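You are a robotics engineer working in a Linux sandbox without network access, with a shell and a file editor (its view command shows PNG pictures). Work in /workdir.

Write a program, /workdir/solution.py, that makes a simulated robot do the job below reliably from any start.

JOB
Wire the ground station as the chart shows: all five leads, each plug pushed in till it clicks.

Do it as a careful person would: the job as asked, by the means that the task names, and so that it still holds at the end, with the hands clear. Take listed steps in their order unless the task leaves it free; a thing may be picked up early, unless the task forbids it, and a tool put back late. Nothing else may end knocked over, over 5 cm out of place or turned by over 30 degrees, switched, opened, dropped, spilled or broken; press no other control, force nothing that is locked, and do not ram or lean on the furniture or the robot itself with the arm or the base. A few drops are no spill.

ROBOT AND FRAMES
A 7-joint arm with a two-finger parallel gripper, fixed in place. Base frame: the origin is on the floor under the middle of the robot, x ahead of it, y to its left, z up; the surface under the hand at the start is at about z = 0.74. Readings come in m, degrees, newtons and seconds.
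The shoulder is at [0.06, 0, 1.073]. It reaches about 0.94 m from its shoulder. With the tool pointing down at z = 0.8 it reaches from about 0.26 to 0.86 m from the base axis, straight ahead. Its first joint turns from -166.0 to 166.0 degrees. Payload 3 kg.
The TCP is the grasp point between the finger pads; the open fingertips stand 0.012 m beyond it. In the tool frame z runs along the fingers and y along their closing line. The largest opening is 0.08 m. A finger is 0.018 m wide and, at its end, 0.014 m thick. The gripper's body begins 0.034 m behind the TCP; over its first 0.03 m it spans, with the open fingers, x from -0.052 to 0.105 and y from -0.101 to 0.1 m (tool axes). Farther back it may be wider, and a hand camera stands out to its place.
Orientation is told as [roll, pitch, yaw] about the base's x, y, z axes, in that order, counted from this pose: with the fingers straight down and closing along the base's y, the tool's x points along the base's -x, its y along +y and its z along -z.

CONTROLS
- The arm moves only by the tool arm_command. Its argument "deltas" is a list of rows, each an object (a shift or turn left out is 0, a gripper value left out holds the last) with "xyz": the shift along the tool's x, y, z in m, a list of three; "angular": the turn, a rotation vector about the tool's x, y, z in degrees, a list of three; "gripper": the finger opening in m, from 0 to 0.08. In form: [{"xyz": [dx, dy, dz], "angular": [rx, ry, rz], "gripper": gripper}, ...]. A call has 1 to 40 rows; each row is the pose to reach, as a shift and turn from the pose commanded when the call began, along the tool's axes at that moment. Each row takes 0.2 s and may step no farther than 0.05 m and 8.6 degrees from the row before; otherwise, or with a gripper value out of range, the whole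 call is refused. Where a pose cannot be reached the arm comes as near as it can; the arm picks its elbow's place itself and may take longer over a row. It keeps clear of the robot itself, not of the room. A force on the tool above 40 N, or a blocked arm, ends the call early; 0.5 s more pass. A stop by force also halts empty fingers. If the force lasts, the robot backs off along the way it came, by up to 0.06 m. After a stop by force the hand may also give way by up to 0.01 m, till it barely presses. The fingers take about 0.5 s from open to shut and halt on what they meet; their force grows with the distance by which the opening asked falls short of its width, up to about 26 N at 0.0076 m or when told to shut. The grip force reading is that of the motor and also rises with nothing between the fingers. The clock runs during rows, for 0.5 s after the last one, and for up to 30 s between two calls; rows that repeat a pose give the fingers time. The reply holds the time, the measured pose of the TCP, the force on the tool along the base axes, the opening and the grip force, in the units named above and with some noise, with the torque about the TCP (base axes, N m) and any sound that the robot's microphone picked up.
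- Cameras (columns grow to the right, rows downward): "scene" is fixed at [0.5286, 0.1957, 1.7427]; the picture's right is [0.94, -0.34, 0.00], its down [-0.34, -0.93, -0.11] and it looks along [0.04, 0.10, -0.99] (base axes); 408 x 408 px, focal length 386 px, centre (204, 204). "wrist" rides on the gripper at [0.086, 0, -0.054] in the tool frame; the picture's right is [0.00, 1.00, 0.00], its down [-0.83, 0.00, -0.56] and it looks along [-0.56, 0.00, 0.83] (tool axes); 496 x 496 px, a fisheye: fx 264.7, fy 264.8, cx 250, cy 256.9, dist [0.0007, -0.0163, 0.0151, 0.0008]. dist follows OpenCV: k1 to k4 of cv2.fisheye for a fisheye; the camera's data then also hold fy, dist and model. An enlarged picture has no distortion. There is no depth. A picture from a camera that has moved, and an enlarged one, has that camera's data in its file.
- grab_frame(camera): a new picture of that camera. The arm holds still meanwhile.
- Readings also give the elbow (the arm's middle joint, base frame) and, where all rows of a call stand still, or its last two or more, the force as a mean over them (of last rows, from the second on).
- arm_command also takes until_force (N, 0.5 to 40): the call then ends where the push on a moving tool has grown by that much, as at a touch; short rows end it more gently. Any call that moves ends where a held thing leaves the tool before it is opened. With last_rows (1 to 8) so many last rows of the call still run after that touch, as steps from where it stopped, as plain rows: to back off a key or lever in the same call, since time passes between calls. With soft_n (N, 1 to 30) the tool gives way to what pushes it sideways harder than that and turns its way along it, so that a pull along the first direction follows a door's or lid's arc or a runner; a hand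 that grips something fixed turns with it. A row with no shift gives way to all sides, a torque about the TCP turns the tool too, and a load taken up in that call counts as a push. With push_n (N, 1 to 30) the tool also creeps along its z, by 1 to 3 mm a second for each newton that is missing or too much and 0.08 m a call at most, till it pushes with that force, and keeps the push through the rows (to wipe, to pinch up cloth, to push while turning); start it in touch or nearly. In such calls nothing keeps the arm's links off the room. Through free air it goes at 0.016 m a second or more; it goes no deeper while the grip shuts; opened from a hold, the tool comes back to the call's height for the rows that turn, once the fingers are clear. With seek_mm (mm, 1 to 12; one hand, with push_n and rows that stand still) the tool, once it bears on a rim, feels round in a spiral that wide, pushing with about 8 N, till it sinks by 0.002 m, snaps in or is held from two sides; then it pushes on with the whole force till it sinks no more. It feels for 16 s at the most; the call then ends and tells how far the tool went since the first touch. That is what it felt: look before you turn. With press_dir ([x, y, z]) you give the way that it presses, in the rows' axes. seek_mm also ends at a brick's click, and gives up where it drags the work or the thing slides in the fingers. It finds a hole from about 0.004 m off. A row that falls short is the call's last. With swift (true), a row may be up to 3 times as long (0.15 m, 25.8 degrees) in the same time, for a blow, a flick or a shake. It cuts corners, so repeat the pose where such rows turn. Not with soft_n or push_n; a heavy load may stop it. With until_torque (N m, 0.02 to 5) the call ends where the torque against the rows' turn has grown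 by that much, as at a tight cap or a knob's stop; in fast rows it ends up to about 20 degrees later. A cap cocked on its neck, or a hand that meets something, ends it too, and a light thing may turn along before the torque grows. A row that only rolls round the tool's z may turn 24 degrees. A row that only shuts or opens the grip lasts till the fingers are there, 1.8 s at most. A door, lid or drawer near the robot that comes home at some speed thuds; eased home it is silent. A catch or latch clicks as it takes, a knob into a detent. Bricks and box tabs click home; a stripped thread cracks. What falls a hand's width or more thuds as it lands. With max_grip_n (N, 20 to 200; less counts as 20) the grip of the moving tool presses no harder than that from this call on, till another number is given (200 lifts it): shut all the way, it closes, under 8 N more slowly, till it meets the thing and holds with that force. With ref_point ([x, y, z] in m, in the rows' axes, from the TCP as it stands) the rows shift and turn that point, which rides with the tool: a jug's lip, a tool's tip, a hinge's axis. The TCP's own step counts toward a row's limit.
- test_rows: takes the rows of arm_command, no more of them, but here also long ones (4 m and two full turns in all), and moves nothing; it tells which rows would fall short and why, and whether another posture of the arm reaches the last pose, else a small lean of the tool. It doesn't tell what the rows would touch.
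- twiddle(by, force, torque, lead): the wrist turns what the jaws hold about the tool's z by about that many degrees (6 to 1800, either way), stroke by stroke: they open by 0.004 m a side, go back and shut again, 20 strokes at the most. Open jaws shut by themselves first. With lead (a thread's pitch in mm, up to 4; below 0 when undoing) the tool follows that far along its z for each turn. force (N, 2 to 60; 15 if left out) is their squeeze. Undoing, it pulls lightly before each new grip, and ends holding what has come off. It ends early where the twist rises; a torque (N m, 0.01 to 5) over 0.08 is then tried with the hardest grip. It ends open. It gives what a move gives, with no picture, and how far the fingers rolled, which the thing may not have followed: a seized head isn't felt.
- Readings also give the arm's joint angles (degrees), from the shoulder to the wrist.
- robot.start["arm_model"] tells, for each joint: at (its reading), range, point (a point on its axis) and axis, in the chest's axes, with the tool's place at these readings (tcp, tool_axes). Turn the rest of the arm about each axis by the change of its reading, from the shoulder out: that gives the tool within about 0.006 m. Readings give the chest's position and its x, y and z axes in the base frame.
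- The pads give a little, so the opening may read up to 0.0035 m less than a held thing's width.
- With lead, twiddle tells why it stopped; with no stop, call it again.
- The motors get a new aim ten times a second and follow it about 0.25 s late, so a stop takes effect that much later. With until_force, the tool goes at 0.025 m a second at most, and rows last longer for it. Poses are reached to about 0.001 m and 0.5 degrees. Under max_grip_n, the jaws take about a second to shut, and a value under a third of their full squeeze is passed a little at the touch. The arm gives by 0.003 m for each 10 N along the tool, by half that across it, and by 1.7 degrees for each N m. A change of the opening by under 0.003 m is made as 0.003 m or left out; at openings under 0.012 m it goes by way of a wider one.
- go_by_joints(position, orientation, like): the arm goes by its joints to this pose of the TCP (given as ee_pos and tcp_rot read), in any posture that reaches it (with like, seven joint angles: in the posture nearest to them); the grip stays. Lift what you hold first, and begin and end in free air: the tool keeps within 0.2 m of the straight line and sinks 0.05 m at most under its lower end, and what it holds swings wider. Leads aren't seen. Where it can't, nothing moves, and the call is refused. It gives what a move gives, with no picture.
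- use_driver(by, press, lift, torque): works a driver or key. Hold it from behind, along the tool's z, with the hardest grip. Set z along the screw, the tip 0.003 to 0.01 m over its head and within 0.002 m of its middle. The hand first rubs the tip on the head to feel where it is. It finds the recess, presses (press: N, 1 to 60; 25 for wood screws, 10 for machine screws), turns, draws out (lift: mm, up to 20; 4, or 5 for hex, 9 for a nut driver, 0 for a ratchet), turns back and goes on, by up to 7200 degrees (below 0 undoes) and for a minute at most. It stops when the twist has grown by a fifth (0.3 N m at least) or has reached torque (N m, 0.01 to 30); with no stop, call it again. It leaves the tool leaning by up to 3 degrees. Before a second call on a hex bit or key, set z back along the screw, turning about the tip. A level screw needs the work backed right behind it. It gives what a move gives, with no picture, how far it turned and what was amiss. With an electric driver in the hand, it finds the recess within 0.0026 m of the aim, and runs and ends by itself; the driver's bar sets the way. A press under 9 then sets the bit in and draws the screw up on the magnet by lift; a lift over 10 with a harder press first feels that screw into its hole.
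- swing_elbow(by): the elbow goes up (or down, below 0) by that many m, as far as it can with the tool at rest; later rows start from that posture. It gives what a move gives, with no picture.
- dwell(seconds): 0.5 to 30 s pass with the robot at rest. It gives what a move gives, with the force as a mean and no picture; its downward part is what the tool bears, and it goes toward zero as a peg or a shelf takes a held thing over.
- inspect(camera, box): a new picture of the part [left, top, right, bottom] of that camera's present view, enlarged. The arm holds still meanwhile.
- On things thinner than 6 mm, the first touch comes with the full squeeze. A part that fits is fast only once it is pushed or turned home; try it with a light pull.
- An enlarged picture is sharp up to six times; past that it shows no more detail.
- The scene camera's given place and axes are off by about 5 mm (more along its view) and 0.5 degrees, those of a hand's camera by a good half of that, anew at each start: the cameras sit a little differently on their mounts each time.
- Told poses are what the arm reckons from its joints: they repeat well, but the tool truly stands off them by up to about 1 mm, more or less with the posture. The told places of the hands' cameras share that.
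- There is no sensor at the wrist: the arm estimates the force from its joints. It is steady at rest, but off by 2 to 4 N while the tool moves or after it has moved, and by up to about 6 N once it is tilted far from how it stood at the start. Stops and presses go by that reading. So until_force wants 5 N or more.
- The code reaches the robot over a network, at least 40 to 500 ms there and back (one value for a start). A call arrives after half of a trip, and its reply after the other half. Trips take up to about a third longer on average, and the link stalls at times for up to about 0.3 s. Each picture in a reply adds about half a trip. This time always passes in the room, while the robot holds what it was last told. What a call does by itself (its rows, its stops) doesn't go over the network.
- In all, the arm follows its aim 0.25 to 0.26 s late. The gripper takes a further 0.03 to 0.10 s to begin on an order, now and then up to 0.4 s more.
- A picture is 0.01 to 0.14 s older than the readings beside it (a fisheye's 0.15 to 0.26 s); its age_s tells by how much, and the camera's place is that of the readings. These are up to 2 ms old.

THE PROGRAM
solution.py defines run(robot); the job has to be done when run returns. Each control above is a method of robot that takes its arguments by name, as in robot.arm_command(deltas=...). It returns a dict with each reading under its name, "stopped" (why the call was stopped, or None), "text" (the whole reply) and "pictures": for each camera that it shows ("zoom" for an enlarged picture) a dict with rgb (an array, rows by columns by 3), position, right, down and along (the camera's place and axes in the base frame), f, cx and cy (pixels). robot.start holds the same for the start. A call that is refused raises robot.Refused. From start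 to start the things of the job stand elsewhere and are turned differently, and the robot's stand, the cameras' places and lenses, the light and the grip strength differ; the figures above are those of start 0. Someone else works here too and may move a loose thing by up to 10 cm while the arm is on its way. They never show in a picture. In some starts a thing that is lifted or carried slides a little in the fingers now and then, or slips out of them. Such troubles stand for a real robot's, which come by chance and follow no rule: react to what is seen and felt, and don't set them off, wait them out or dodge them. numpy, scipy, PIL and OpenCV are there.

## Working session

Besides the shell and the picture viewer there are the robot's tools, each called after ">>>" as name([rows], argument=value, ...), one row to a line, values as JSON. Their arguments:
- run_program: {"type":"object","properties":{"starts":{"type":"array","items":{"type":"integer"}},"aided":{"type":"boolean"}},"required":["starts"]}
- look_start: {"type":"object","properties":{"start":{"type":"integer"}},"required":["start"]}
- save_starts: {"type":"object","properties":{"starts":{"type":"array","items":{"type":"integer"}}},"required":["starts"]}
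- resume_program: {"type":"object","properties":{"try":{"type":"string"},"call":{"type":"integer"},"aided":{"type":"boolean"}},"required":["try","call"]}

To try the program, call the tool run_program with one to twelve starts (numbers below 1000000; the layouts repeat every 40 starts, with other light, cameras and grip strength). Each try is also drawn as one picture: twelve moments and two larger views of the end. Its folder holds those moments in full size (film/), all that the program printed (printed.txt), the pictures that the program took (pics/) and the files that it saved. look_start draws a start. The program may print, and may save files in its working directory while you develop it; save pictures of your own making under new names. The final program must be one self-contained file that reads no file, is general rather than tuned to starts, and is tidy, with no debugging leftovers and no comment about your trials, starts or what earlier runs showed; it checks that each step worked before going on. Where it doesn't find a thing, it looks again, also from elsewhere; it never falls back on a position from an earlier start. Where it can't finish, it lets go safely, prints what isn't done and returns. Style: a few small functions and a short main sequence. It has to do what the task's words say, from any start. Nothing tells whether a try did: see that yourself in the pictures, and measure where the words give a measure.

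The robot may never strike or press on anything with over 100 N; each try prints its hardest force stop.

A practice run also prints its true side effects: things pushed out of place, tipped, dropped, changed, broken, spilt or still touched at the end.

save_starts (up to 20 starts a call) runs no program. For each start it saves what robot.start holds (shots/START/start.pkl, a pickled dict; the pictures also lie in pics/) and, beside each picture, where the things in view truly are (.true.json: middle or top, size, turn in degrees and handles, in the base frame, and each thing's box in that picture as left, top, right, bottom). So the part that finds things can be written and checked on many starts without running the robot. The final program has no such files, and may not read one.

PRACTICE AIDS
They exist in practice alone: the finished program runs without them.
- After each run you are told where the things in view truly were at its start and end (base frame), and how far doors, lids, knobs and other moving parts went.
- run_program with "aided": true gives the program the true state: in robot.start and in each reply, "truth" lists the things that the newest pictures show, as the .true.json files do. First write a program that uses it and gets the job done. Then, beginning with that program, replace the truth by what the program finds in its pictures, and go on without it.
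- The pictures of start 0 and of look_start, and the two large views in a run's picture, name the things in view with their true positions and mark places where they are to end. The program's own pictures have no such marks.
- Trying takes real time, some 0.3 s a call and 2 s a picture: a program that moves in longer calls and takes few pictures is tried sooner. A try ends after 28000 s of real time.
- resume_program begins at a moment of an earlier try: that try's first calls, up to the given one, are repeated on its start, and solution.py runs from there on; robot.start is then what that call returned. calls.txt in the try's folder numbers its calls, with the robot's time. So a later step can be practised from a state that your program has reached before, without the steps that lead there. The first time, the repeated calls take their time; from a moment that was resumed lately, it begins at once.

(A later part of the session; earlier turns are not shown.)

View /workdir/tmp/m.png

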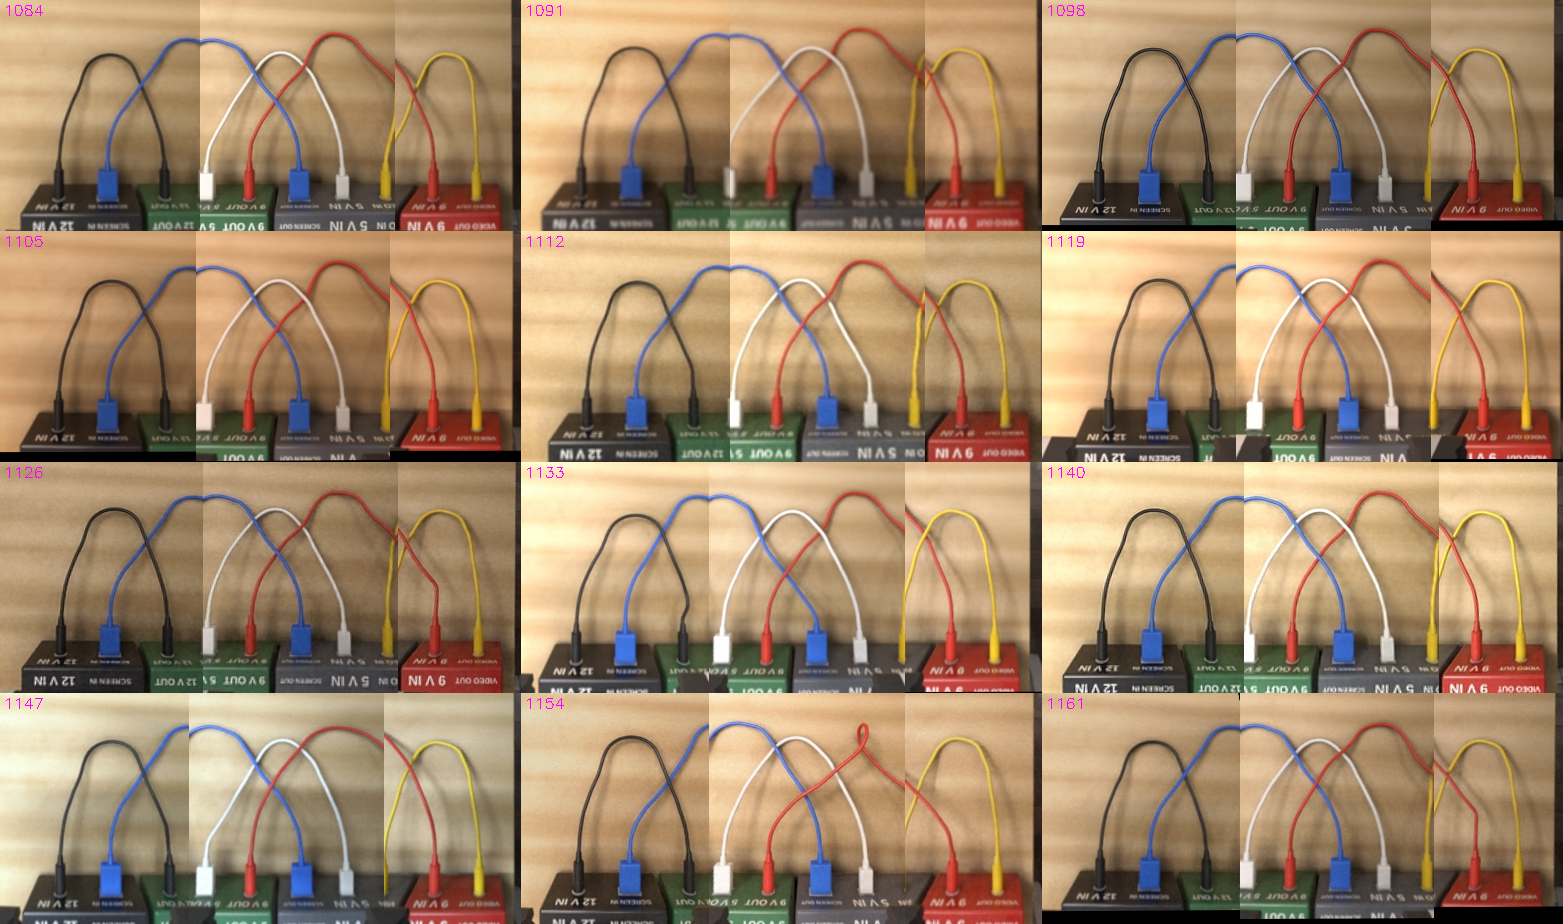

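View /workdir/tmp/m2.png

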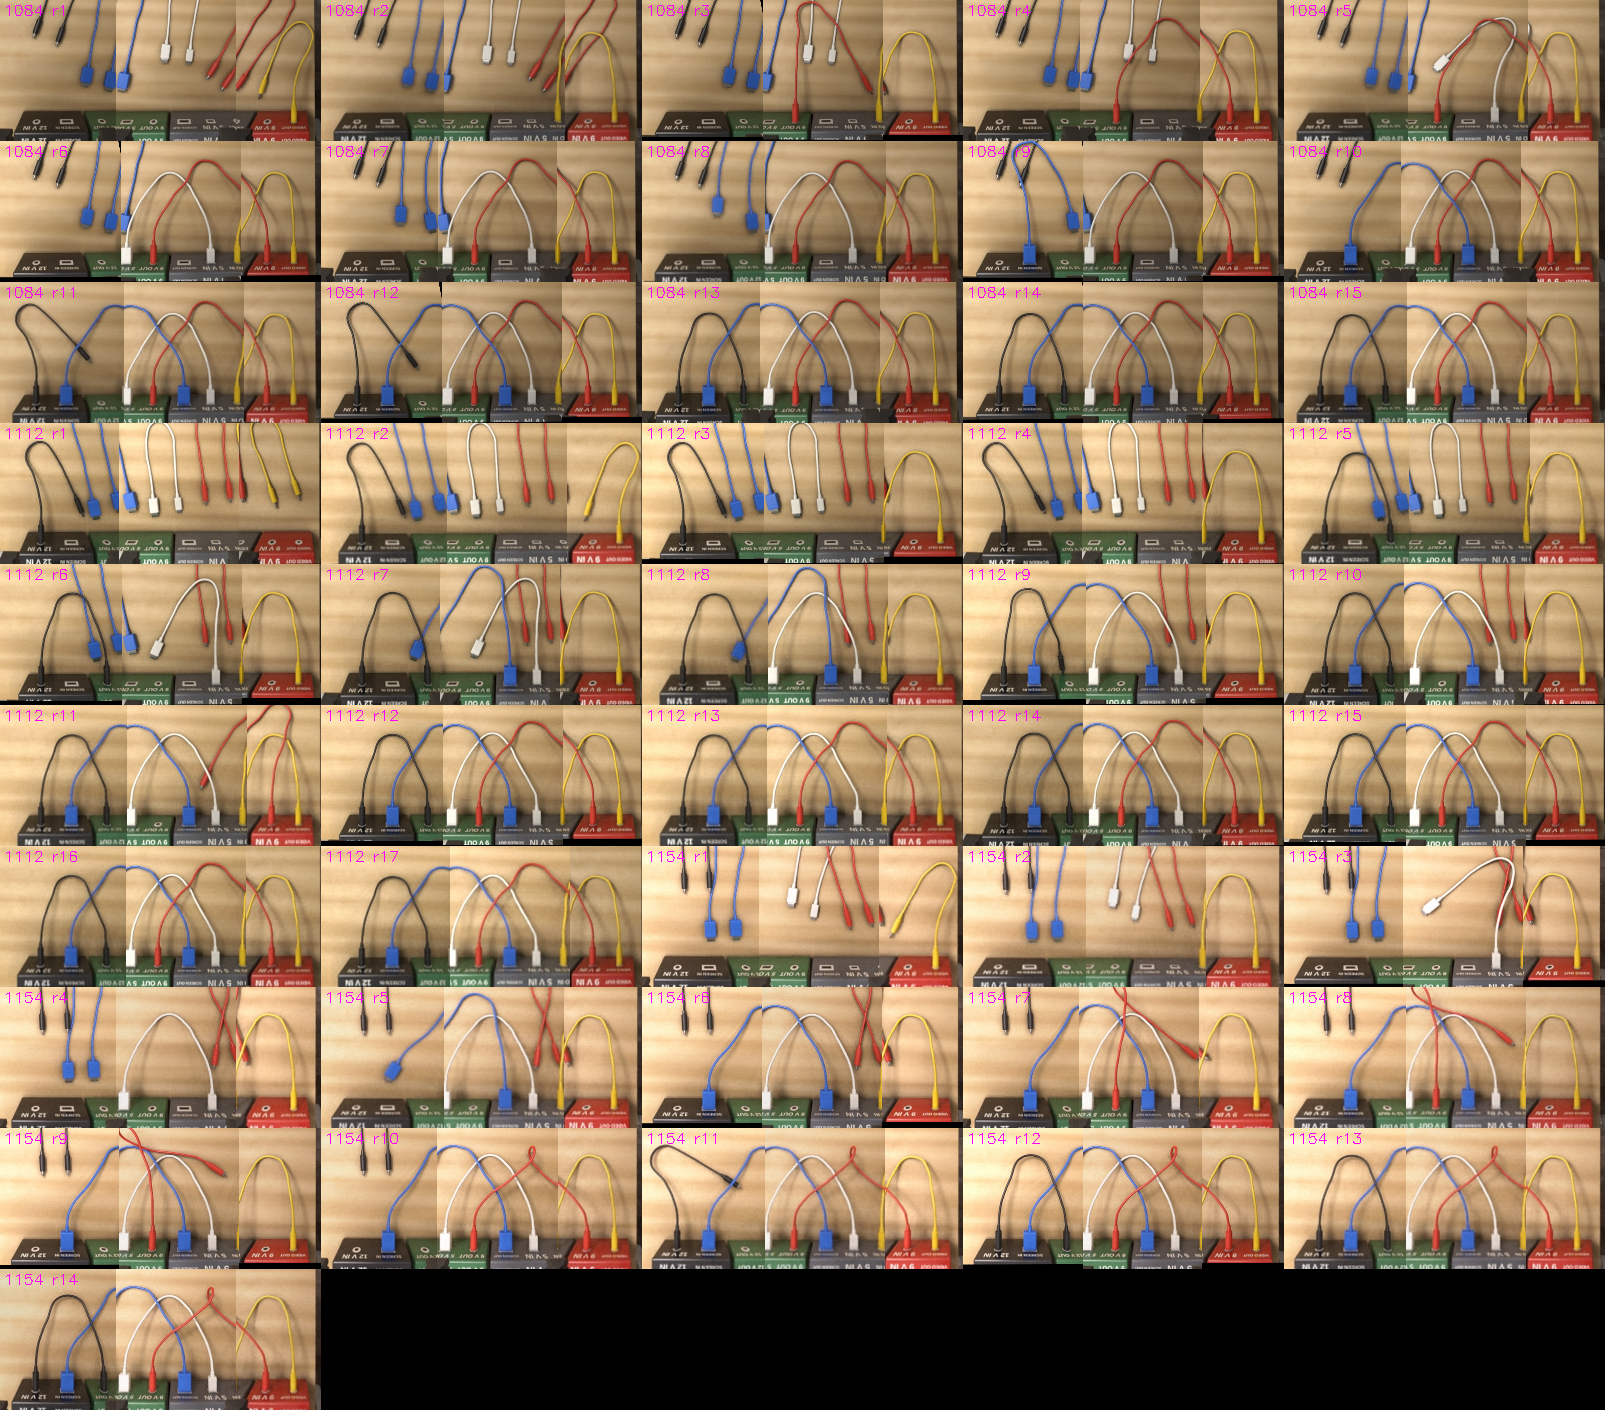

